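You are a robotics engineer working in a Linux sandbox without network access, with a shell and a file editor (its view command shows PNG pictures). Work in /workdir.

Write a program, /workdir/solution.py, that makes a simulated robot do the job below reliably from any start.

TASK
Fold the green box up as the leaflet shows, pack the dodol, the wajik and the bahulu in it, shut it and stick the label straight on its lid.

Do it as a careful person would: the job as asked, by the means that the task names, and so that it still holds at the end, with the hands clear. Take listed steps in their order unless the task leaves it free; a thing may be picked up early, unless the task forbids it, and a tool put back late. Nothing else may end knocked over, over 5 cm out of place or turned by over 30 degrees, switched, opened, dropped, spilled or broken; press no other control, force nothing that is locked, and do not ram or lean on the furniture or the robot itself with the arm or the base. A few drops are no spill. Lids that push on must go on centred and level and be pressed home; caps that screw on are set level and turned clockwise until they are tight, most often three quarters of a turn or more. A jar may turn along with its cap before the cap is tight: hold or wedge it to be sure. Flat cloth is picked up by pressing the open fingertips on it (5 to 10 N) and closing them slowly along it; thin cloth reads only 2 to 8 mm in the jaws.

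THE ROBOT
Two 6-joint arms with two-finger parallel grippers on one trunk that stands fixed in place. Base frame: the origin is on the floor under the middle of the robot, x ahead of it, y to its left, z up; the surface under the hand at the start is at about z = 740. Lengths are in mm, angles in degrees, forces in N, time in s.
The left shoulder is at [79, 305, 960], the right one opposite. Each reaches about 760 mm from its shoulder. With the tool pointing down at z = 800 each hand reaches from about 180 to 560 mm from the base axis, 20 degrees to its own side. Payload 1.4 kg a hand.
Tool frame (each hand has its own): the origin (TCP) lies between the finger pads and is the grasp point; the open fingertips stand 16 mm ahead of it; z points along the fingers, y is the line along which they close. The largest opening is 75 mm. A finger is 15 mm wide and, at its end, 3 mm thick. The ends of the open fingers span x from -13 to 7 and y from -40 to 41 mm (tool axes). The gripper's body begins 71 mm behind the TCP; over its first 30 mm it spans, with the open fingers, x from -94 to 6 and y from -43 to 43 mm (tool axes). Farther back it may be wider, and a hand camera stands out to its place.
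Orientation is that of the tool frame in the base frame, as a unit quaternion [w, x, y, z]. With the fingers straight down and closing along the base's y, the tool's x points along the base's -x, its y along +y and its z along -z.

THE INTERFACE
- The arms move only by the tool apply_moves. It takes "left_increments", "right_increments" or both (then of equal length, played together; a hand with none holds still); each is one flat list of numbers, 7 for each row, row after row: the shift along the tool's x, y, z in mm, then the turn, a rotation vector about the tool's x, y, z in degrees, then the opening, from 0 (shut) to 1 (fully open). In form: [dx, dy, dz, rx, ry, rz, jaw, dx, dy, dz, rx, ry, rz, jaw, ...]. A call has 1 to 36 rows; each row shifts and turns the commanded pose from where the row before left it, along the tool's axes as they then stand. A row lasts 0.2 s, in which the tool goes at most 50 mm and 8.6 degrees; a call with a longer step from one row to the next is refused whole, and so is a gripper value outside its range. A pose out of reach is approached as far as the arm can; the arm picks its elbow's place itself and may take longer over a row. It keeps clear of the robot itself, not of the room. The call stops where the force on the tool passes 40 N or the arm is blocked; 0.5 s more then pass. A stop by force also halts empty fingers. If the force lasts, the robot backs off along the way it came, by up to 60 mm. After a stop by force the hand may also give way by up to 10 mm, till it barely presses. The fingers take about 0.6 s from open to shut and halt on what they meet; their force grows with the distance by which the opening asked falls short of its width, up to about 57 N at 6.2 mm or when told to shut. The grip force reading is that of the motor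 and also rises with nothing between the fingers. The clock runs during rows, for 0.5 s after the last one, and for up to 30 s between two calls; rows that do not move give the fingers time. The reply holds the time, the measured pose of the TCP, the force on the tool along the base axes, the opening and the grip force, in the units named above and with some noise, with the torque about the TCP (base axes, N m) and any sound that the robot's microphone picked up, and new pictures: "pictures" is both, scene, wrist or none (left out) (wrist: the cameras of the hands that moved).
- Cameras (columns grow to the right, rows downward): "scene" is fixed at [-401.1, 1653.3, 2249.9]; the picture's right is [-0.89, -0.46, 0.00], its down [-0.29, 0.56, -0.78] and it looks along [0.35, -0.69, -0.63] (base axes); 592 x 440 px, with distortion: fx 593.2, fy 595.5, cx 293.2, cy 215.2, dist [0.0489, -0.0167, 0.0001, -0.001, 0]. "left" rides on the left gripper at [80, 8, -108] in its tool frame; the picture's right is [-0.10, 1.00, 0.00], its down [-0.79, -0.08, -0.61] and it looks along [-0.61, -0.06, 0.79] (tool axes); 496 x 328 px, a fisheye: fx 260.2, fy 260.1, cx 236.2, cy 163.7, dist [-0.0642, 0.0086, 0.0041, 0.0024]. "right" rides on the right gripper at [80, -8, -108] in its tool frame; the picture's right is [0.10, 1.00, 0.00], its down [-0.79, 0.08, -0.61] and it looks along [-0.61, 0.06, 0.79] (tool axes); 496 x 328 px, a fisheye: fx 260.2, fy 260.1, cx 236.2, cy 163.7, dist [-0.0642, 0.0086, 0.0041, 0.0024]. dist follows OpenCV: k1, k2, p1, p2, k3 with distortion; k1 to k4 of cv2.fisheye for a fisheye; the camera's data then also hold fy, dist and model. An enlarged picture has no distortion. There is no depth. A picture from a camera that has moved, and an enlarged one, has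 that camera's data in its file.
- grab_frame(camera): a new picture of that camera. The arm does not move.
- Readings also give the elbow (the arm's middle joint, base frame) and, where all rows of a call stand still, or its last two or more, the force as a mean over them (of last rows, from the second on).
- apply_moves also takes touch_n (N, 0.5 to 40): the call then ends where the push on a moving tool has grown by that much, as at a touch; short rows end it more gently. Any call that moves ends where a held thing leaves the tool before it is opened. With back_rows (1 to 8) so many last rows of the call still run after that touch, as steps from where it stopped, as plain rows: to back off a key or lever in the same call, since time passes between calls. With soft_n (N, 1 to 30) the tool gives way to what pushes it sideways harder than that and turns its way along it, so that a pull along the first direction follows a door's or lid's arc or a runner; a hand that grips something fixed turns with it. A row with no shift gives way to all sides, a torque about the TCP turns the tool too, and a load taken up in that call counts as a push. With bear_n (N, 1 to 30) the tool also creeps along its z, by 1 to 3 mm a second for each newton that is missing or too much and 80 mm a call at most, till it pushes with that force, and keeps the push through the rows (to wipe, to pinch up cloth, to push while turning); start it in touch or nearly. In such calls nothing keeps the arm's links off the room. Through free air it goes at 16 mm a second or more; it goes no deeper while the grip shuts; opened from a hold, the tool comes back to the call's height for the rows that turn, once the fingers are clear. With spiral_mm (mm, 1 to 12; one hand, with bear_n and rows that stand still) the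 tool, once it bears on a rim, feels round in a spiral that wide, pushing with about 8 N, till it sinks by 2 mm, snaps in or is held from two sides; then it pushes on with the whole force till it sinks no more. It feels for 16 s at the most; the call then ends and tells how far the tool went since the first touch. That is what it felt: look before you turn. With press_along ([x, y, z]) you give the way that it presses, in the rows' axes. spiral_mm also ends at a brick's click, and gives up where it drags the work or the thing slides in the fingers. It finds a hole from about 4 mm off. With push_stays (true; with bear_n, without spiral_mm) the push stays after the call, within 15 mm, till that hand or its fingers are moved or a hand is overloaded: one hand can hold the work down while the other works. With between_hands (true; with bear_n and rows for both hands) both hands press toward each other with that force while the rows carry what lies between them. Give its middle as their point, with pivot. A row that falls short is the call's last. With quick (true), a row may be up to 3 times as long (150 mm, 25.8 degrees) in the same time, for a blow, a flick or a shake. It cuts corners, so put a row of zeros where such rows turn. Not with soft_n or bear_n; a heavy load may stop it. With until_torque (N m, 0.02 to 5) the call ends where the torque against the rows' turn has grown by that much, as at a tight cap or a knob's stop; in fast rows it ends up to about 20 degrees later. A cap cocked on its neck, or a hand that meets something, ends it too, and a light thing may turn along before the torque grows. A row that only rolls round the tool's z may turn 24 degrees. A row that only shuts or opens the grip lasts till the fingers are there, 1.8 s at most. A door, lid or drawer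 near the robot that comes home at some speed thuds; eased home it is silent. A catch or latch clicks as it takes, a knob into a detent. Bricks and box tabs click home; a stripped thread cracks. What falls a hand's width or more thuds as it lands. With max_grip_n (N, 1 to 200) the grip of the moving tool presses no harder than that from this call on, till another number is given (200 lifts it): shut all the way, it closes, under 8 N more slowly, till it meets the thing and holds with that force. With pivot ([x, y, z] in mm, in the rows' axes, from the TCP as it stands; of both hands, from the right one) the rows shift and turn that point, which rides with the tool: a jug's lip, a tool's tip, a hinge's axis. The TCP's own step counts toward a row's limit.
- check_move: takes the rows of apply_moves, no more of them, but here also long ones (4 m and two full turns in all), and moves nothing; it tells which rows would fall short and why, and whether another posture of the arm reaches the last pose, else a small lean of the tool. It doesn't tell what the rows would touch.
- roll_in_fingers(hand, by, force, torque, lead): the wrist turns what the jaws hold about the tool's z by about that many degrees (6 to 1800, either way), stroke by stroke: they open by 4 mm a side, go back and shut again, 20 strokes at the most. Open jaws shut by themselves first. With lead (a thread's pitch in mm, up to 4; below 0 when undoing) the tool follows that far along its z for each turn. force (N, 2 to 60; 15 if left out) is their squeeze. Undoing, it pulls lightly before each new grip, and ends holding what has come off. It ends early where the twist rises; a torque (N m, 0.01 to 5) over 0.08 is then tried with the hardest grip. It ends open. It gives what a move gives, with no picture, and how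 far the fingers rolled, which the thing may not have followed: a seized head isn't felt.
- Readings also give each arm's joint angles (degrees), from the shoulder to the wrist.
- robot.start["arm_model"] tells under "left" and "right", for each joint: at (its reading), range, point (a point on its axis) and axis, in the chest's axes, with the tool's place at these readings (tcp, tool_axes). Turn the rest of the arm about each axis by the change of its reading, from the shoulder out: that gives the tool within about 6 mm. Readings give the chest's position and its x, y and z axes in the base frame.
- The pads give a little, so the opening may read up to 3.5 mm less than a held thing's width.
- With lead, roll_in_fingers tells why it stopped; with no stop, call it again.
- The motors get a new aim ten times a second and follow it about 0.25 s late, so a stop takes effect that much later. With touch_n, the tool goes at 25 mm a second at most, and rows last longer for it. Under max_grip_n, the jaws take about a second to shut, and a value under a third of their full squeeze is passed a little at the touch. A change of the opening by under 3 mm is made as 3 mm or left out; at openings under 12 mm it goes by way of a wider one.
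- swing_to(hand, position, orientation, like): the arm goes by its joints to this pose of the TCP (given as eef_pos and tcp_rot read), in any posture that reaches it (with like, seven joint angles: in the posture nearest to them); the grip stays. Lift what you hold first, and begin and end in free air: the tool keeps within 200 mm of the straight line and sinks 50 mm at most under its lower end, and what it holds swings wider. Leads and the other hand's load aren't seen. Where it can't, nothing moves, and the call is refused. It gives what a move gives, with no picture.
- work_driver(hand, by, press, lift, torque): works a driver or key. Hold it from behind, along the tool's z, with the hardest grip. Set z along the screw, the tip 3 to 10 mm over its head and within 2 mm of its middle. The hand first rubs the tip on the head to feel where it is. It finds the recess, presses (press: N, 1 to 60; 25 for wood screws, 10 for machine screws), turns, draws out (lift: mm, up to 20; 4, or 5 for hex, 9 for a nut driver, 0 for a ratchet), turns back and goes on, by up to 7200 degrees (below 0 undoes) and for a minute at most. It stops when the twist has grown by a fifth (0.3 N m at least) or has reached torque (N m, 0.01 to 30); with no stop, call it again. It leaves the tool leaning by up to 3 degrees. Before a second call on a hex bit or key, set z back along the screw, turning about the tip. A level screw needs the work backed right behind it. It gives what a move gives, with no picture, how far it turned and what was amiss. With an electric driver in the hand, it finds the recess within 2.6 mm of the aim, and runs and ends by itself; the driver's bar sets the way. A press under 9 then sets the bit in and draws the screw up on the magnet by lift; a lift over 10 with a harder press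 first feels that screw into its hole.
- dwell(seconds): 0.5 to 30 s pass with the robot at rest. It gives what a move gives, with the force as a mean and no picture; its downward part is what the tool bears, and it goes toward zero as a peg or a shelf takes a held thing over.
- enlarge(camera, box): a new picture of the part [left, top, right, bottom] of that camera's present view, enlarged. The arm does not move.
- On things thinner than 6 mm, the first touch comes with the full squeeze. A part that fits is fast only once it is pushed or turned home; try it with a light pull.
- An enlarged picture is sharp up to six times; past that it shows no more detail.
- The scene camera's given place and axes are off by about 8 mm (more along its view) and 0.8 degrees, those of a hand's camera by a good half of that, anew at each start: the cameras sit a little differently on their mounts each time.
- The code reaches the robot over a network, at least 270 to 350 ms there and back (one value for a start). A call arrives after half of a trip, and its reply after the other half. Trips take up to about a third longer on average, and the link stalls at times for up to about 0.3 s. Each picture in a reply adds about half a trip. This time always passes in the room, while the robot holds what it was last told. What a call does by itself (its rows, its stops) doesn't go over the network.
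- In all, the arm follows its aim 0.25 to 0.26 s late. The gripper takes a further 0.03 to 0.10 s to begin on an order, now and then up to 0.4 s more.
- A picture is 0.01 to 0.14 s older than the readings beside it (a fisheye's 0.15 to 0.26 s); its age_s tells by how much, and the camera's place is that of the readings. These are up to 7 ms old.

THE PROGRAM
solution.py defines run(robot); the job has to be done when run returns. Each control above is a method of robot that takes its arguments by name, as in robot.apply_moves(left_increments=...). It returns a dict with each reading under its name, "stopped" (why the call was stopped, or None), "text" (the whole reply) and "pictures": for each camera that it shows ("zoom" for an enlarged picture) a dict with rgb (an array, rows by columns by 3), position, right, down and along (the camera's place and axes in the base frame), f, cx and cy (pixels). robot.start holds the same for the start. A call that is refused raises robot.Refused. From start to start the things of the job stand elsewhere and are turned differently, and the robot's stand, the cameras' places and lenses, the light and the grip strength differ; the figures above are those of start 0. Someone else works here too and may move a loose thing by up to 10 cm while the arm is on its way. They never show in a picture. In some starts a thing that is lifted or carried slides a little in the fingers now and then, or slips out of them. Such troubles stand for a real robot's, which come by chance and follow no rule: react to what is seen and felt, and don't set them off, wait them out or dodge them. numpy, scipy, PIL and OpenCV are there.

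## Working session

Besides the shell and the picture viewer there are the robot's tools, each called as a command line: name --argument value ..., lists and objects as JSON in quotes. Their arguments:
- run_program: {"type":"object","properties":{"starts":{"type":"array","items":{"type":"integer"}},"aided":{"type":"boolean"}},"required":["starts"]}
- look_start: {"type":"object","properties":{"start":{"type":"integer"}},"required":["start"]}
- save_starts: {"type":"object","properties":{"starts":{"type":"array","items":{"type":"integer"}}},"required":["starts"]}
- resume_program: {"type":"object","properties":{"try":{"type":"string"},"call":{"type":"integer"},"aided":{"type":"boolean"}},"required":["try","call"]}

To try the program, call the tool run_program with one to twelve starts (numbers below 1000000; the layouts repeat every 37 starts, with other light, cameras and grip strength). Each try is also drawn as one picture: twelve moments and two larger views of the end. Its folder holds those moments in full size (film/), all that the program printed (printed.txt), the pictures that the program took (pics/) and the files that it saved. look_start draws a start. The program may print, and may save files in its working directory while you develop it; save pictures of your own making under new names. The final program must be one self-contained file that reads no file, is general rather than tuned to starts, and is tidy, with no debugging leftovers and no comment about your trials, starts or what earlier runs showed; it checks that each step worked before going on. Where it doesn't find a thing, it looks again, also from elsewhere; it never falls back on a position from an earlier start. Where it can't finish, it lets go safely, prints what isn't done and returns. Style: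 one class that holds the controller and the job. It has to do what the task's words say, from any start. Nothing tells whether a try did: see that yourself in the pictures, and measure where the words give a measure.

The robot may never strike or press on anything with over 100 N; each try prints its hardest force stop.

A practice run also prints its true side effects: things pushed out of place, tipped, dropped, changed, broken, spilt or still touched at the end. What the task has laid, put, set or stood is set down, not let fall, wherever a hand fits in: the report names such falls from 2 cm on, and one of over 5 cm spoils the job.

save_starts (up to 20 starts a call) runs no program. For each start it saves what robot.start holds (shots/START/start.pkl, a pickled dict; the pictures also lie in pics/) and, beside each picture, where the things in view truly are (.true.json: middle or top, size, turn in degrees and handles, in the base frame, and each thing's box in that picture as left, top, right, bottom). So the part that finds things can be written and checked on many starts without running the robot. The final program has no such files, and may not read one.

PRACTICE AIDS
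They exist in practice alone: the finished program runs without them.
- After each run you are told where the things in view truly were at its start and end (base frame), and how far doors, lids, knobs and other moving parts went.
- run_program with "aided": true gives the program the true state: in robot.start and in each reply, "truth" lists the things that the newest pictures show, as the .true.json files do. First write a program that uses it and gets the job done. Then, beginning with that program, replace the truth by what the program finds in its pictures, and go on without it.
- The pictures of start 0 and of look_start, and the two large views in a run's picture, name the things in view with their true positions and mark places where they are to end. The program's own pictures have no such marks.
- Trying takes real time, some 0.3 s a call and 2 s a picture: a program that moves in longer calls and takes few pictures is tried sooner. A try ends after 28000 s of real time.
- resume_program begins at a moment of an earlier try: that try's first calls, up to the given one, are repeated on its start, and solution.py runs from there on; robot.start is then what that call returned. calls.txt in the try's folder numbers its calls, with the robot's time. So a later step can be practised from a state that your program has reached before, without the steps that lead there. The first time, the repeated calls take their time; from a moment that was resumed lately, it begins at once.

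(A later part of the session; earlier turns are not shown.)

```bash
cd /workdir; cat >> an28.py <<'E'
    s=steps[0][1]
    if s.needs:
        P('peels',list(p.peels())); L=s.needs[0]; P('lay ok',[(L.gaps[h]>0).sum() for h in HANDS], 'here', bool(p.arrange(L,p.box)), (p.prospects(L,places[k])>4).sum())
        s.needs=(); P('shut alone', bool(p.arrange(s,p.box)), (p.prospects(s,places[k])>4).sum())
E
python3 an28.py "[6,11]" shut_lid | cut -c1-400
```

```text
box [417. -30. -80.] edge 139 {'front': 88, 'back': 88, 'tuck': 56, 'left front ear': 90, 'left back ear': 90, 'left outer': 90, 'left top': 80, 'left inner': 100, 'left wing': 90, 'right front ear': 90, 'right back ear': 90, 'right outer': 90, 'right top': 80, 'right inner': 100, 'right wing': 90} {}
  0 shut the lid ok [38, 38] {'l': {}, 'r': {}} here [0, 0] holders  arr False
  4 shut the lid ok [38, 38] {'l': {}, 'r': {}} here [0, 0] holders  arr False
  4 shut the lid ok [38, 38] {'l': {}, 'r': {}} here [0, 0] holders  arr False
  grips [('slide by front', [6, 1]), ('slide by left outer', [0, 0]), ('slide by right outer', [0, 0])]
  map 8370 8370
{'label': array([ 304., -338.]), 'feeder': array([ 348., -337.])} room [[169. 130. 207. 182. 202. 197.]]
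range [ 237. -172. -176.] [540. 172. 176.]
shut the lid 0 [] 0
shut the lid 0 [] 0
shut the lid 0 [] 0
peels []
lay ok [np.int64(0), np.int64(0)] here False 0
shut alone False 167
box [ 438.   99. -108.] edge 160 {'front': 88, 'back': 88, 'tuck': 60, 'left front ear': 90, 'left back ear': 90, 'left outer': 90, 'left top': 80, 'left inner': 100, 'left wing': 90, 'right front ear': 90, 'right back ear': 90, 'right outer': 90, 'right top': 80, 'right inner': 100, 'right wing': 90} {}
  0 shut the lid ok [38, 38] {'l': {}, 'r': {}} here [0, 0] holders  arr False
  4 shut the lid ok [38, 38] {'l': {}, 'r': {}} here [0, 0] holders  arr False
  4 shut the lid ok [38, 38] {'l': {}, 'r': {}} here [0, 0] holders  arr False
  grips [('slide by front', [0, 5]), ('slide by left outer', [0, 0]), ('slide by right outer', [0, 0])]
  map 7639 7639
{'label': array([ 254., -271.]), 'feeder': array([ 298., -266.])} room [[258. 200. 195. 195. 192. 199.]]
range [ 258. -163. -180.] [541. 180. 172.]
shut the lid 0 [] 0
shut the lid 0 [] 0
shut the lid 0 [] 0
peels []
lay ok [np.int64(0), np.int64(0)] here False 0
shut alone False 177
```

```bash
cd /workdir; cat > an29.py <<'E'
import sys; N=eval(sys.argv[1]); sys.argv=sys.argv[:1]+['[]']
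exec(open('dry.py').read().split("if __name__")[0]); import builtins; P=builtins.print
for n in N:
    p=load(n); p.angles.update(lid=90,back=90,front=90,tuck=90,**{h+k:a for h in HANDS for k,a in ((' outer',90),(' top',80),(' inner',100),(' wing',90),(' front ear',90),(' back ear',90))}); p.box_places=[np.array([420.,50,-60])]
    s=p.peel_step(); L=p.things['label'][1]; P(n,L[:2,3],round(heading(L)),sorted(set((h[0],int(f)) for h,f in p.peels())), len(p.variants(s,'right',p.box,0,30)))
    if len(N)<4:
      for h in HANDS:
        q,spare=p.motor_angles(h,p.box@s.goals); body=p.body(h,q,s.jaws)
        for v in range(len(q)): P(h,v,s.gaps[h][v].round(),spare[v],p.room(body[v],s.touch),q[v,0])
E
python3 an29.py "range(27)" | xargs -d'\n' -n3; python3 an29.py "[6,11]" | grep -v ^left; sed -n '/def room/,/def apart/p' src/15_room.py; grep -n "^PLATE\|^TRUNK" src/01_const.py
```

```text
0 [ 366. -204.] -61 [('r', -1), ('r', 1)] 3 1 [ 340. -264.] -61 [('r', -1), ('r', 1)] 3 2 [ 506. -430.] -124 [('r', -1), ('r', 1)] 8
3 [ 432. -320.] -127 [('l', 1), ('r', 1)] 4 4 [ 532. -352.] -72 [('r', -1), ('r', 1)] 8 5 [ 351. -298.] -94 [('r', -1), ('r', 1)] 2
6 [ 304. -338.] -89 [] 0 7 [ 509. -365.] -96 [('r', -1), ('r', 1)] 8 8 [ 525. -305.] -103 [('r', -1), ('r', 1)] 8
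9 [ 361. -349.] -69 [('r', -1)] 4 10 [ 324. -292.] -114 [('r', 1)] 2 11 [ 254. -271.] -84 [] 0
12 [ 564. -211.] -70 [('r', -1), ('r', 1)] 8 13 [ 435. -444.] -57 [('r', -1)] 4 14 [ 302. -341.] -126 [('r', 1)] 2
15 [ 536. -284.] -66 [('r', -1), ('r', 1)] 8 16 [ 558. -236.] -126 [('l', -1), ('l', 1), ('r', 1)] 4 17 [ 388. -309.] -50 [('r', -1)] 4
18 [ 489. -323.] -64 [('r', -1)] 4 19 [ 550. -291.] -87 [('r', -1), ('r', 1)] 8 20 [ 430. -319.] -115 [('r', -1), ('r', 1)] 6
21 [ 482. -347.] -82 [('r', -1), ('r', 1)] 7 22 [ 579. -324.] -128 [('r', 1)] 4 23 [ 500. -179.] -126 [('l', -1), ('l', 1), ('r', 1)] 4
24 [ 439. -282.] -104 [('r', -1), ('r', 1)] 5 25 [ 441. -482.] -86 [('r', -1)] 4 26 [ 627. -279.] -67 [('r', -1), ('r', 1)] 8
6 [ 304. -338.] -89 [] 0
right 0 99.0 [-13. -20. -23. -23. -23. -22. -17.  -4.] [-55. -42. -24. -24. -24. -31. -40. -16.] [  3. -90. 176.  49.  92. -89.]
right 1 99.0 [ -9. -13. -15. -15. -15. -14. -11.   0.] [-14. -12.   2.   2.   1.  -4.  -5.  13.] [-60. -46. 171.  29.  52.  38.]
right 2 99.0 [-43. -40. -32. -32. -31. -28. -23. -10.] [-89. -88. -31. -31. -31. -39. -60. -44.] [   6. -131.  179.   77.   94.  -87.]
right 3 99.0 [-14. -21. -22. -22. -22. -22. -18.  -6.] [-32. -25. -21. -21. -21. -17. -20.  -7.] [-75. -38. 177.  23.  37.  23.]
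right 4 99.0 [ -6. -11. -13. -13. -13. -12.  -9.   3.] [-13. -10.  -0.  -0.  -1.  -5. -10.  12.] [  2. -62. 168.  39.  91. -89.]
right 5 99.0 [-1. -5. -7. -7. -7. -6. -4.  7.] [ 9.  8. 12. 12. 12.  9. 13. 27.] [-46. -41. 163.  32.  65.  49.]
right 6 99.0 [ 4. -1. -3. -3. -3. -3. -1. 10.] [26. 25. 25. 25. 25. 23. 22. 28.] [  2. -43. 159.  40.  90. -89.]
right 7 99.0 [ 8.  4.  2.  2.  2.  2.  4. 14.] [32. 26. 27. 27. 27. 25. 30. 37.] [-35. -32. 154.  37.  75.  56.]
11 [ 254. -271.] -84 [] 0
right 0 99.0 [ -8. -16. -21. -21. -21. -19. -13.   0.] [-56. -56. -44. -44. -45. -49. -53. -30.] [ 95. -55. 171.  64. 135.  -1.]
right 1 99.0 [ -9. -17. -22. -22. -22. -20. -14.  -0.] [-69. -70. -55. -55. -56. -62. -66. -38.] [-83. -64. 172.  72.  45.   2.]
right 2 99.0 [-10. -20. -27. -27. -27. -24. -17.  -3.] [-55. -58. -59. -59. -59. -51. -60. -47.] [123. -18. 172.  59. 137.  41.]
right 3 99.0 [-12. -21. -26. -26. -26. -24. -18.  -5.] [-69. -63. -68. -68. -61. -55. -87. -57.] [-121.  -18.  174.   65.   49.  -53.]
right 4 99.0 [ -4. -11. -15. -15. -15. -13.  -9.   4.] [-33. -34. -30. -29. -29. -32. -31. -24.] [ 64. -63. 166.  56. 119. -38.]
right 5 99.0 [ -5. -12. -16. -16. -16. -15. -10.   3.] [-42. -43. -38. -38. -39. -42. -40. -26.] [-41. -73. 167.  60.  65.  49.]
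right 6 99.0 [ 2. -4. -8. -8. -7. -7. -3.  9.] [-10. -16. -22. -15. -15.  -8.  -7. -15.] [ 43. -53. 160.  52. 105. -56.]
right 7 99.0 [ 1. -5. -9. -9. -9. -8. -4.  8.] [-11. -14. -17. -12. -12. -13. -14. -16.] [-21. -57. 161.  54.  79.  65.]
    def room(self, body, touch=()):
        """What an arm has to spare from the robot's trunk and mast, its own shoulder, the table and the things that stand about."""
        true, count = body[..., 1, :, :], len(self.fingers)
        trunk = (box_distance(body[..., self.rim, :], *PLATE) - self.radii[self.rim]).min(-1) - (25, 8)
        above = true[..., 2] - self.radii - TABLE
        table = np.minimum(above[..., count:].min(-1) - 7, np.where(above[..., :count].min(-1) < -4, -9, 99))
        hand, (elbow, shoulder) = self.rim[:-9], np.moveaxis(body[..., 0, -2:, None, :], -3, 0)
        offs, along = body[..., 0, hand, :] - shoulder, unit(elbow - shoulder)
        own = norm(offs - along * np.maximum(dot(offs, along), 0)[..., None]) - self.radii[hand] - 62
        return np.min([trunk.min(-1), table, own.min(-1), true[..., 0].min(-1, where=abs(true[..., 1]) < 90, initial=200) - 95,
                       self.gap(true, self.obstacles, touch)], 0)

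    def apart(self, one, other):
        def room(q):
            body = self.body(h, np.stack([q, q], 1), np.array([jaw, a.jaw]))
            true = body[..., 1, :, :]
            return np.min([self.room(body), self.apart(body, other), self.gap(true, slabs) - a.load,
                           true[..., 2].min(-1) - TABLE - 12 - a.load], (0, 2))

        def tries():
            for ups in (0, 0), (0, 50), (50, 0), (50, 50), (50, 120), (120, 50), (120, 120), (200, 200):
                yield [shift(0, 0, up) @ p for p, up in zip((a.goal, goal), ups) if up]
            for height in 170, 220, 255, 290:
                yield [shift(0, 0, max(TABLE + height - p[2, 3], 10)) @ p for p in (a.goal, goal)]
            for back in 40, 90:
                yield [a.goal @ shift(0, 0, -back), goal @ shift(0, 0, -back)]
            for _ in range(150):
                ends = [[p @ shift(0, 0, -self.random.uniform(20, 110)), shift(0, 0, self.random.uniform(20, 70)) @ p][self.random.integers(2)]
                        for p in (a.goal, goal)]
                vias = shift(self.random.normal(0, 55, 3) + self.random.normal(0, 45, (2, 3)) + (0, 40 * SIDE[h], 70)) @ ends
                yield [p for p in (ends[0], *vias, ends[1]) if self.random.random() < 0.7]

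        first, last = room(np.array([a.q, end]))
        best, best_spare = None, -99
        for k, vias in enumerate(tries()):
            stops, spare = self.motor_angles(h, np.array([*vias, goal]))
            if spare[:-1].min(initial=9) < 0:
                continue
            path = np.vstack([self.between(a, p, q, 19) for p, q in zip([a.q, *stops], stops)])
            count = np.arange(len(path))
            spare = (room(path) - np.min([first + count * 1.5, last + count[::-1] * 1.5, 13.5 + 0 * count], 0)).min()
            if spare > best_spare:
                best, best_spare = stops, spare
            if best_spare > -1.5 - k / 13:
                return np.vstack([self.between(a, p, q) for p, q in zip([a.q, *best], best)])
        return None

    def travel(self, h, goal, jaw=None):
        a = self.arms[h]
        jaw = a.jaw if jaw is None else jaw
        path = self.route(h, goal, jaw)
        if path is None and self.park(h):
            path = self.route(h, goal, jaw)
        if path is None:
            raise Snag(f"the {h} hand has no free way")
        self.follow(h, path, goal, jaw)

    def follow(self, h, path, goal, jaw):
        a = self.arms[h]
        if a.adrift:
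            self.anchor(h)
        a.goal, a.jaw, a.effort, a.push, orders = goal, jaw, np.zeros(7), np.zeros(6), []
        for q in path:
            a.q, a.sense = q, np.clip(a.sense + (q - a.q) / 0.25, -1, 1)
            orders.append(self.order(a))
        self.send({h: orders})

    def park(self, h):
        """Takes a hand to its own side of the table, if there is a way. Tells whether it went."""
        a, goal = self.arms[h], pose(aimed(-Z, (-1, -0.3 * SIDE[h], 0)), (260, 420 * SIDE[h], 930))
        path = self.route(h, goal, a.jaw) if norm(a.goal[:3, 3] - goal[:3, 3]) > 40 else None
        if path is not None:
            self.follow(h, path, goal, a.jaw)
        return path is not None

    def reach(self, h, goal, jaw=None, body=None):
        """Brings a hand to a pose, with the other one out of the way of it and of its work."""
        jaw = self.arms[h].jaw if jaw is None else jaw
        body = self.body(h, self.motor_angles(h, goal)[0], jaw) if body is None else body
        if self.apart(body, self.stance(OTHER[h])).min() < 25 or self.route(h, goal, jaw) is None:
            self.park(OTHER[h])
        self.travel(h, goal, jaw)
52:PLATE = (np.array([-150, -600, 801]), np.array([151, 600, 864]))
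```

```bash
cd /workdir; PYTHONPATH=. python3 - <<'E'
from ed import edit
edit('50_pack.py',
(("    def label_grips(places):","    def peel_step(self):"),'''    def label_grips(places):
        """Poses of a hand that holds the end of a label at some places; their slopes, kinds of hold, and costs."""
        flips, leans = choices((1, -1), (0, 25, -25, 45, -45, 62, -62))
        k, slope, kind = choices(range(len(places)), (45, 35, 55, 65), range(len(flips)))
        turns = aimed(Y * cos(slope[:, None]) - Z * sin(slope[:, None]), X * flips[kind, None]) @ spin(Y, leans[kind])
        return places[k], pose(turns, -LABEL_GRIP * Y), slope, kind, abs(slope - 42) / 1.5 + abs(leans[kind]) / 3.5

'''),
("places, grips, slopes, flips = self.label_grips((inv","places, grips, _, kinds, costs = self.label_grips((inv"),
("self.peel, abs(slopes - 40) / 2,","self.peel, costs,"),
("        step.flips = flips\n        return step\n\n    def peels","        step.kinds = kinds\n        return step\n\n    def peels"),
("for each hand and each finger that can be the lower one.","for each hand and each kind of hold."),
("{(h, step.flips[job.index]): job for h in HANDS for job in self.variants(step, h, self.box, 0, 8)[::-1]}","{(h, step.kinds[job.index]): job for h in HANDS for job in self.variants(step, h, self.box, 0, 56)[::-1]}"),
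("self.arms[h].load, self.label_grip = 40, (h, job.step.flips[job.index])","self.arms[h].load, self.label_hold = 40, (h, job.step.kinds[job.index])"),
("def lay_step(self, holds):","def lay_step(self, holds):"),
("places, grips, slopes, flips = self.label_grips(planar","places, grips, slopes, kinds, costs = self.label_grips(planar"),
("self.lay, abs(slopes - 45) / 2,","self.lay, costs,"),
("""            step.gaps[h][~np.isin(flips, [flip for hand, flip in holds if hand == h])] = -1
        step.flips = flips
""","""            extra = np.array([holds.get((h, kind), np.inf) for kind in kinds])
            step.gaps[h][np.isinf(extra)], step.costs[h] = -1, step.costs[h] + extra.clip(max=0)
        step.kinds = kinds
"""),
("self.lay_step(self.peels())","self.lay_step(dict.fromkeys(self.peels(), 0))"),
("lay = self.lay_job(peels)","lay = self.lay_job({hold: job.cost for hold, job in peels.items()})"),
("peels[lay.hand, lay.step.flips[lay.index]]","peels[lay.hand, lay.step.kinds[lay.index]]"),
("self.lay_job([self.label_grip])","self.lay_job({self.label_hold: 0})"),
('''the other hand holds it while the fingers leave."""''','''the other hand holds it while the fingers leave.

        holds: the hands and kinds of hold to choose from, with their costs.
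        """'''))
edit('10_arm.py',("self.label_grip = None","self.label_hold = None"))
E
sed -i 's/sorted(set((h\[0\],int(f)) for h,f in p.peels())), len(p.variants(s,.right.,p.box,0,30))/[(j.hand[0],int(k[1]),int(j.index\/\/14),round(j.cost)) for k,j in sorted(p.peels().items(),key=lambda x:x[1].cost)[:3]]/; s/len(N)<4/0/' an29.py; python3 an29.py "range(27)"; T=560 ./dr.sh "[6,11]" lid - | cut -c1-300
```

```text
0 [ 366. -204.] -61 [('r', 8, 0, -24), ('r', 7, 2, -21), ('r', 10, 0, -18)]
1 [ 340. -264.] -61 [('r', 8, 0, -24), ('r', 7, 2, -20), ('r', 10, 0, -18)]
2 [ 506. -430.] -124 [('r', 0, 0, -31), ('r', 7, 0, -31), ('r', 8, 0, -24)]
3 [ 432. -320.] -127 [('r', 0, 0, -31), ('l', 0, 1, -28), ('l', 1, 0, -24)]
4 [ 532. -352.] -72 [('r', 7, 0, -31), ('r', 0, 0, -25), ('r', 9, 0, -24)]
5 [ 351. -298.] -94 [('r', 1, 0, -21), ('l', 11, 0, -18), ('r', 3, 0, -18)]
6 [ 304. -338.] -89 [('r', 8, 3, -11), ('r', 10, 3, -5), ('r', 3, 3, -5)]
7 [ 509. -365.] -96 [('r', 0, 0, -31), ('r', 7, 0, -31), ('r', 1, 0, -24)]
8 [ 525. -305.] -103 [('r', 7, 0, -31), ('r', 0, 0, -31), ('r', 8, 0, -24)]
9 [ 361. -349.] -69 [('r', 7, 0, -30), ('r', 8, 0, -24), ('r', 10, 0, -12)]
10 [ 324. -292.] -114 [('r', 1, 0, -24), ('r', 0, 2, -19), ('l', 11, 0, -18)]
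11 [ 254. -271.] -84 []
12 [ 564. -211.] -70 [('r', 0, 0, -31), ('r', 7, 0, -31), ('r', 9, 0, -24)]
13 [ 435. -444.] -57 [('r', 7, 0, -31), ('r', 9, 0, -24), ('r', 11, 3, -2)]
14 [ 302. -341.] -126 [('l', 1, 0, -20), ('r', 1, 2, -17), ('r', 0, 3, -16)]
15 [ 536. -284.] -66 [('r', 7, 0, -31), ('r', 0, 0, -28), ('r', 9, 0, -24)]
16 [ 558. -236.] -126 [('r', 0, 0, -31), ('l', 0, 1, -28), ('l', 7, 1, -25)]
17 [ 388. -309.] -50 [('r', 7, 0, -31), ('r', 8, 0, -24), ('r', 9, 3, -11)]
18 [ 489. -323.] -64 [('r', 7, 0, -31), ('r', 8, 0, -24), ('r', 9, 0, -21)]
19 [ 550. -291.] -87 [('r', 0, 0, -31), ('r', 7, 0, -31), ('r', 9, 0, -24)]
20 [ 430. -319.] -115 [('r', 0, 0, -31), ('r', 1, 0, -24), ('l', 9, 1, -21)]
21 [ 482. -347.] -82 [('r', 7, 0, -31), ('r', 0, 0, -28), ('r', 8, 0, -24)]
22 [ 579. -324.] -128 [('r', 0, 0, -31), ('r', 2, 0, -24), ('r', 1, 1, -21)]
23 [ 500. -179.] -126 [('l', 0, 0, -31), ('l', 7, 0, -31), ('r', 0, 0, -31)]
24 [ 439. -282.] -104 [('r', 0, 0, -31), ('r', 7, 2, -24), ('l', 9, 0, -24)]
25 [ 441. -482.] -86 [('r', 7, 0, -31), ('r', 8, 0, -24), ('r', 9, 0, -20)]
26 [ 627. -279.] -67 [('r', 7, 0, -31), ('r', 0, 0, -31), ('r', 8, 0, -24)]
6 [ 251.  -17. -112.] edge 139 | 9 steps 2 slides 298s cpu 14 |  bendlwat-18 >415,-40,-79 bendrwat-18 Fthet >396,-31,-55 shutlid laylabel presslabelon done
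11 [ 369.  140. -171.] edge 160 | 17 steps 2 slides 250s cpu 36 |  >385,75,-93 bendlwat-18 bendrwat18 >424,84,-104 Fthet !is ... {'front': 88, 'back': 88, 'tuck': 60, 'left front ear': 90, 'left back ear': 90, 'left outer': 90, 'left top': 80, 'left inner': 100, 'left wing': 90, 'right front ear': 9
```

```bash
cd /workdir; sed -i 's/(0, 25, -25, 45, -45, 62, -62))/(0, 25, -25, 45, -45, 62, -62, 78, -78))/' src/50_pack.py; cat >> an29.py <<'E'
    if len(N)<3:
      for h in HANDS:
        q,spare=p.motor_angles(h,p.box@s.goals); body=p.body(h,q,s.jaws)
        for v in range(len(q)):
            if spare[v].min()>-3: P(h,'slope',v//18,'kind',v%18,spare[v].min().round(),p.room(body[v],s.touch),p.gap(body[v][:,1],p.obstacles,s.touch).min().round(),q[v,0])
E
python3 an29.py "[11]"; sed -n '/def gap/,/def room/p' src/15_room.py
```

```text
11 [ 254. -271.] -84 []
left slope 0 kind 13 54.0 [-43. -46. -46. -46. -46. -44. -29. -26.] 48.0 [ 88.  41. 102. -16. 124. -32.]
left slope 0 kind 15 36.0 [-50. -49. -42. -42. -42. -45. -43. -16.] 36.0 [ 84.  40. 122. -52. 109. -42.]
left slope 0 kind 17 8.0 [-49. -48. -46. -46. -46. -47. -42.  -4.] 21.0 [ 77.  49. 129. -80.  92. -45.]
left slope 1 kind 13 46.0 [-59. -58. -54. -54. -55. -54. -42. -35.] 46.0 [ 91.  45. 103. -26. 132. -41.]
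left slope 1 kind 15 28.0 [-55. -57. -58. -58. -58. -50. -45. -26.] 37.0 [ 86.  45. 122. -60. 115. -51.]
left slope 1 kind 17 4.0 [-61. -58. -58. -58. -58. -53. -45. -11.] 22.0 [ 79.  52. 129. -84.  95. -55.]
left slope 2 kind 13 62.0 [-28. -32. -33. -33. -32. -38. -17. -16.] 50.0 [ 85.  37. 101.  -9. 115. -26.]
left slope 2 kind 15 41.0 [-39. -36. -34. -33. -33. -37. -33.  -9.] 35.0 [ 81.  36. 121. -45. 103. -33.]
left slope 2 kind 17 12.0 [-37. -39. -35. -35. -35. -35. -33.   2.] 21.0 [ 75.  46. 129. -76.  88. -36.]
left slope 3 kind 13 64.0 [-15. -23. -23. -23. -23. -24.  -6.  -4.] 51.0 [ 81.  36.  99.  -3. 105. -20.]
left slope 3 kind 15 42.0 [-27. -24. -24. -24. -24. -24. -23.   7.] 34.0 [ 77.  34. 120. -39.  96. -25.]
left slope 3 kind 17 15.0 [-28. -25. -25. -25. -25. -23. -25.   9.] 20.0 [ 73.  44. 129. -73.  84. -27.]
right slope 0 kind 1 -2.0 [-53. -48. -44. -44. -44. -45. -42. -39.] 50.0 [ 85.   2. 154.  49. 136.  10.]
right slope 0 kind 3 18.0 [-51. -57. -47. -47. -47. -53. -46. -50.] 34.0 [ 77.  31. 134.  61. 135.  20.]
right slope 0 kind 5 9.0 [-50. -40. -30. -30. -30. -36. -38. -39.] 22.0 [ 70.  51. 116.  77. 134.  29.]
right slope 0 kind 12 14.0 [-34. -28. -22. -22. -22. -27. -47. -63.] 34.0 [-63.  28. 139.  58.  44. -18.]
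right slope 0 kind 14 12.0 [-12.  -4.  -5.  -5.  -5.  -4. -16. -42.] 22.0 [-56.  49. 121.  73.  45. -28.]
right slope 0 kind 16 -1.0 [-22. -27. -30. -30. -30. -22.  -1. -16.] 16.0 [-49.  66. 103.  89.  47. -38.]
right slope 1 kind 1 -2.0 [-61. -57. -49. -49. -50. -55. -49. -52.] 50.0 [ 93.  14. 154.  50. 140.  28.]
right slope 1 kind 3 18.0 [-76. -75. -60. -60. -61. -67. -65. -63.] 34.0 [ 81.  37. 134.  63. 138.  34.]
right slope 1 kind 5 7.0 [-60. -47. -35. -35. -35. -41. -46. -51.] 22.0 [ 72.  54. 116.  79. 136.  42.]
right slope 1 kind 12 14.0 [-59. -38. -39. -39. -39. -37. -44. -77.] 35.0 [-68.  35. 138.  60.  41. -33.]
right slope 1 kind 14 10.0 [-18. -18. -23. -23. -23. -17. -16. -38.] 22.0 [-58.  52. 120.  75.  43. -41.]
right slope 2 kind 1 1.0 [-27. -40. -35. -35. -35. -37. -32. -17.] 49.0 [ 75.  -5. 152.  50. 130.  -7.]
right slope 2 kind 3 19.0 [-40. -38. -30. -30. -30. -33. -36. -31.] 33.0 [ 73.  26. 133.  61. 131.   7.]
right slope 2 kind 5 10.0 [-38. -32. -23. -23. -24. -29. -32. -28.] 21.0 [ 68.  49. 116.  76. 131.  17.]
right slope 2 kind 10 -3.0 [-35. -28. -27. -27. -27. -27. -21. -24.] 49.0 [-61. -10. 156.  49.  50.  10.]
right slope 2 kind 12 15.0 [-23. -20. -12. -12. -12. -18. -33. -44.] 33.0 [-59.  24. 138.  58.  48.  -5.]
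right slope 2 kind 14 13.0 [ -7.  -1.   4.   4.   4.  -2. -15. -39.] 21.0 [-54.  47. 121.  72.  48. -16.]
right slope 2 kind 16 -0.0 [-21. -27. -30. -30. -30. -23.  -1. -22.] 16.0 [-49.  66. 104.  88.  49. -27.]
right slope 3 kind 1 6.0 [-14. -29. -24. -24. -24. -28. -23.   3.] 48.0 [ 66.  -7. 148.  51. 123. -21.]
right slope 3 kind 3 19.0 [-31. -24. -20. -20. -20. -26. -27.  -9.] 32.0 [ 68.  24. 131.  62. 127.  -5.]
right slope 3 kind 5 10.0 [-29. -23. -16. -16. -16. -22. -28. -18.] 21.0 [ 66.  47. 115.  76. 128.   6.]
right slope 3 kind 7 -3.0 [-20. -26. -31. -31. -31. -23. -19. -18.] 15.0 [ 62.  67.  99.  91. 128.  17.]
right slope 3 kind 10 2.0 [ -8. -14. -13. -13. -13. -13. -11.  -5.] 48.0 [-51. -11. 151.  50.  56.  24.]
right slope 3 kind 12 17.0 [ -8.  -8.  -5.  -5.  -5. -11. -14. -23.] 32.0 [-54.  22. 136.  59.  52.   7.]
right slope 3 kind 14 13.0 [  1.   4.   7.   7.   7.   1. -11. -28.] 21.0 [-52.  45. 120.  72.  50.  -5.]
right slope 3 kind 16 1.0 [-20. -26. -31. -31. -30. -23.  -1. -22.] 15.0 [-49.  66. 104.  87.  50. -16.]
    def gap(self, centres, slabs, touch=()):
        """What balls have to spare from slabs. The fingers may come nearer, and may touch some."""
        is_finger = np.arange(centres.shape[-2]) < len(self.fingers)
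        spare, gaps = self.radii[:len(is_finger)] + np.where(is_finger, 2, 7), np.full(centres.shape[:-2], 99.0)
        for name, (place, low, high) in slabs.items():
            first = len(self.fingers) if name in touch else 0
            distance = box_distance(carry(inv(place), centres[..., first:, :]), low, high)
            gaps = np.minimum(gaps, (distance - spare[first:]).min(-1))
        return gaps

    def room(self, body, touch=()):
```

```bash
cd /workdir; PYTHONPATH=. python3 - <<'E'
from ed import edit
edit('50_pack.py',
("(0, 25, -25, 45, -45, 62, -62, 78, -78))","(0, 25, -25, 45, -45, 55, -55, 64, -64))"),
("def peel_step(self):","def peel_step(self, draw):"),
("and draws the label off.","and takes the label off, drawing it back by a share."),
("shift(0, -back, up) @ grips, step=6)","shift(0, -back * draw, up) @ grips, step=6)"),
("above=[to(places @ grips @ shift(0, 0, -60), jaw=44)]","above=[to(places @ grips @ shift(0, 0, -48 - 12 * draw), jaw=44)]"),
("""        step = self.peel_step()
        return {(h, step.kinds[job.index]): job for h in HANDS for job in self.variants(step, h, self.box, 0, 56)[::-1]}
""","""        for step in map(self.peel_step, (1, 0, -0.6)):
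            jobs = {(h, step.kinds[job.index]): job for h in HANDS for job in self.variants(step, h, self.box, 0, 72)[::-1]}
            if jobs:
                return jobs
        return {}
"""),
("                step.needs = [lay]\n","                step.needs = [lay] * (self.slack < 12)\n"))
E
sed -i 's/p.peel_step()/p.peel_step(-.6)/; s/len(N)<3/0/' an29.py; python3 an29.py "[11,6]";  T=560 ./dr.sh "[6,11]" lid - | cut -c1-300
```

```text
11 [ 254. -271.] -84 [('r', 16, 5, 12)]
6 [ 304. -338.] -89 [('r', 10, 4, -11), ('r', 12, 4, -5), ('r', 3, 4, -5)]
6 [ 251.  -17. -112.] edge 139 | 9 steps 2 slides 298s cpu 16 |  bendlwat-18 >415,-40,-79 bendrwat-18 Fthet >396,-51,-55 shutlid laylabel presslabelon done
11 [ 369.  140. -171.] edge 160 | 19 steps 3 slides 374s cpu 29 |  >385,75,-93 bendlwat-18 bendrwat18 >424,84,-104 Fthet !is ... >418,79,-147 shutlid !lid ... not done: the label is not on the lid
```

```bash
cd /workdir; cat > an30.py <<'E'
import sys; sys.argv=sys.argv[:1]+['[]']
exec(open('dry.py').read().split("if __name__")[0]); import builtins; P=builtins.print
p=load(11); p.angles.update(lid=90,back=90,front=90,tuck=90,**{h+k:a for h in HANDS for k,a in ((' outer',90),(' top',80),(' inner',100),(' wing',90),(' front ear',90),(' back ear',90))}); p.box_places=[np.array([420.,50,-60])]
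s=p.lay_step({('right',k):0 for k in range(18)}); P(s.gaps['right'][:72].reshape(4,18))
for d in (1,0,-.6):
    s=p.peel_step(d); P(d,[(j.hand,j.index//18,j.index%18,round(j.cost)) for h in HANDS for j in p.variants(s,h,p.box,0,72)])
for k in (14,16):
  s=p.lay_step({('right',k):0}); pl=planar(*np.c_[p.random.uniform(300,500,60),p.random.uniform(-150,150,60),p.random.uniform(-180,0,60)].T)
  P(k,sum(bool(p.variants(s,'right',q,0,12)) for q in pl),sum(bool(p.arrange(s,q)) for q in pl))
E
python3 an30.py
```

```text
[[ 51.  11.  45. -12.  29. -16.  17. -20.   4.  51.  11.  45. -12.  29. -16.  17. -20.   4.]
 [ 47.   8.  41. -13.  24. -18.  13. -20.   1.  47.   8.  41. -13.  24. -18.  13. -20.   1.]
 [ 56.  16.  51.  -8.  34. -11.  22. -20.   9.  56.  16.  51.  -8.  34. -11.  22. -20.   9.]
 [ 61.  21.  56.  -4.  39. -10.  27. -19.  15.  61.  21.  56.  -4.  39. -10.  27. -19.  15.]]
1 []
0 []
-0.6 [('right', np.int64(3), np.int64(16), 12)]
14 0 0
16 0 0
```

```bash
cd /workdir; PYTHONPATH=. python3 - <<'E'
from ed import edit
edit('50_pack.py',
("(0, 25, -25, 45, -45, 55, -55, 64, -64))","(0, 18, -18, 33, -33, -48, -62))"),
("(45, 35, 55, 65), range(len(flips))","(45, 35, 55, 65, 76), range(len(flips))"))
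E
sed -i 's/j.index\/\/14/j.index\/\/14/' an29.py; python3 an29.py "[11,6,10,5,14]";  T=560 ./dr.sh "[6,11]" lid - | cut -c1-300
```

```text
11 [ 254. -271.] -84 [('r', 10, 4, 13)]
6 [ 304. -338.] -89 [('r', 8, 3, -13), ('r', 7, 4, -10), ('r', 10, 3, -8)]
10 [ 324. -292.] -114 [('r', 1, 0, -25), ('r', 3, 0, -22), ('r', 0, 2, -19)]
5 [ 351. -298.] -94 [('r', 3, 0, -22), ('l', 11, 0, -21), ('l', 12, 0, -17)]
14 [ 302. -341.] -126 [('l', 1, 0, -20), ('r', 1, 2, -19), ('l', 3, 0, -19)]
6 [ 251.  -17. -112.] edge 139 | 9 steps 2 slides 295s cpu 16 |  bendlwat-18 >415,-40,-79 bendrwat-18 Fthet >376,-10,-63 shutlid laylabel presslabelon done
11 [ 369.  140. -171.] edge 160 | 10 steps 3 slides 334s cpu 20 |  >385,75,-93 bendlwat-18 bendrwat18 >424,84,-104 Fthet >358,57,-59 shutlid laylabel presslabelon done
```

```bash
cd /workdir; ./mk.sh x2; rm -rf src_042; cp -r src src_042
```

```text
(no output)
```

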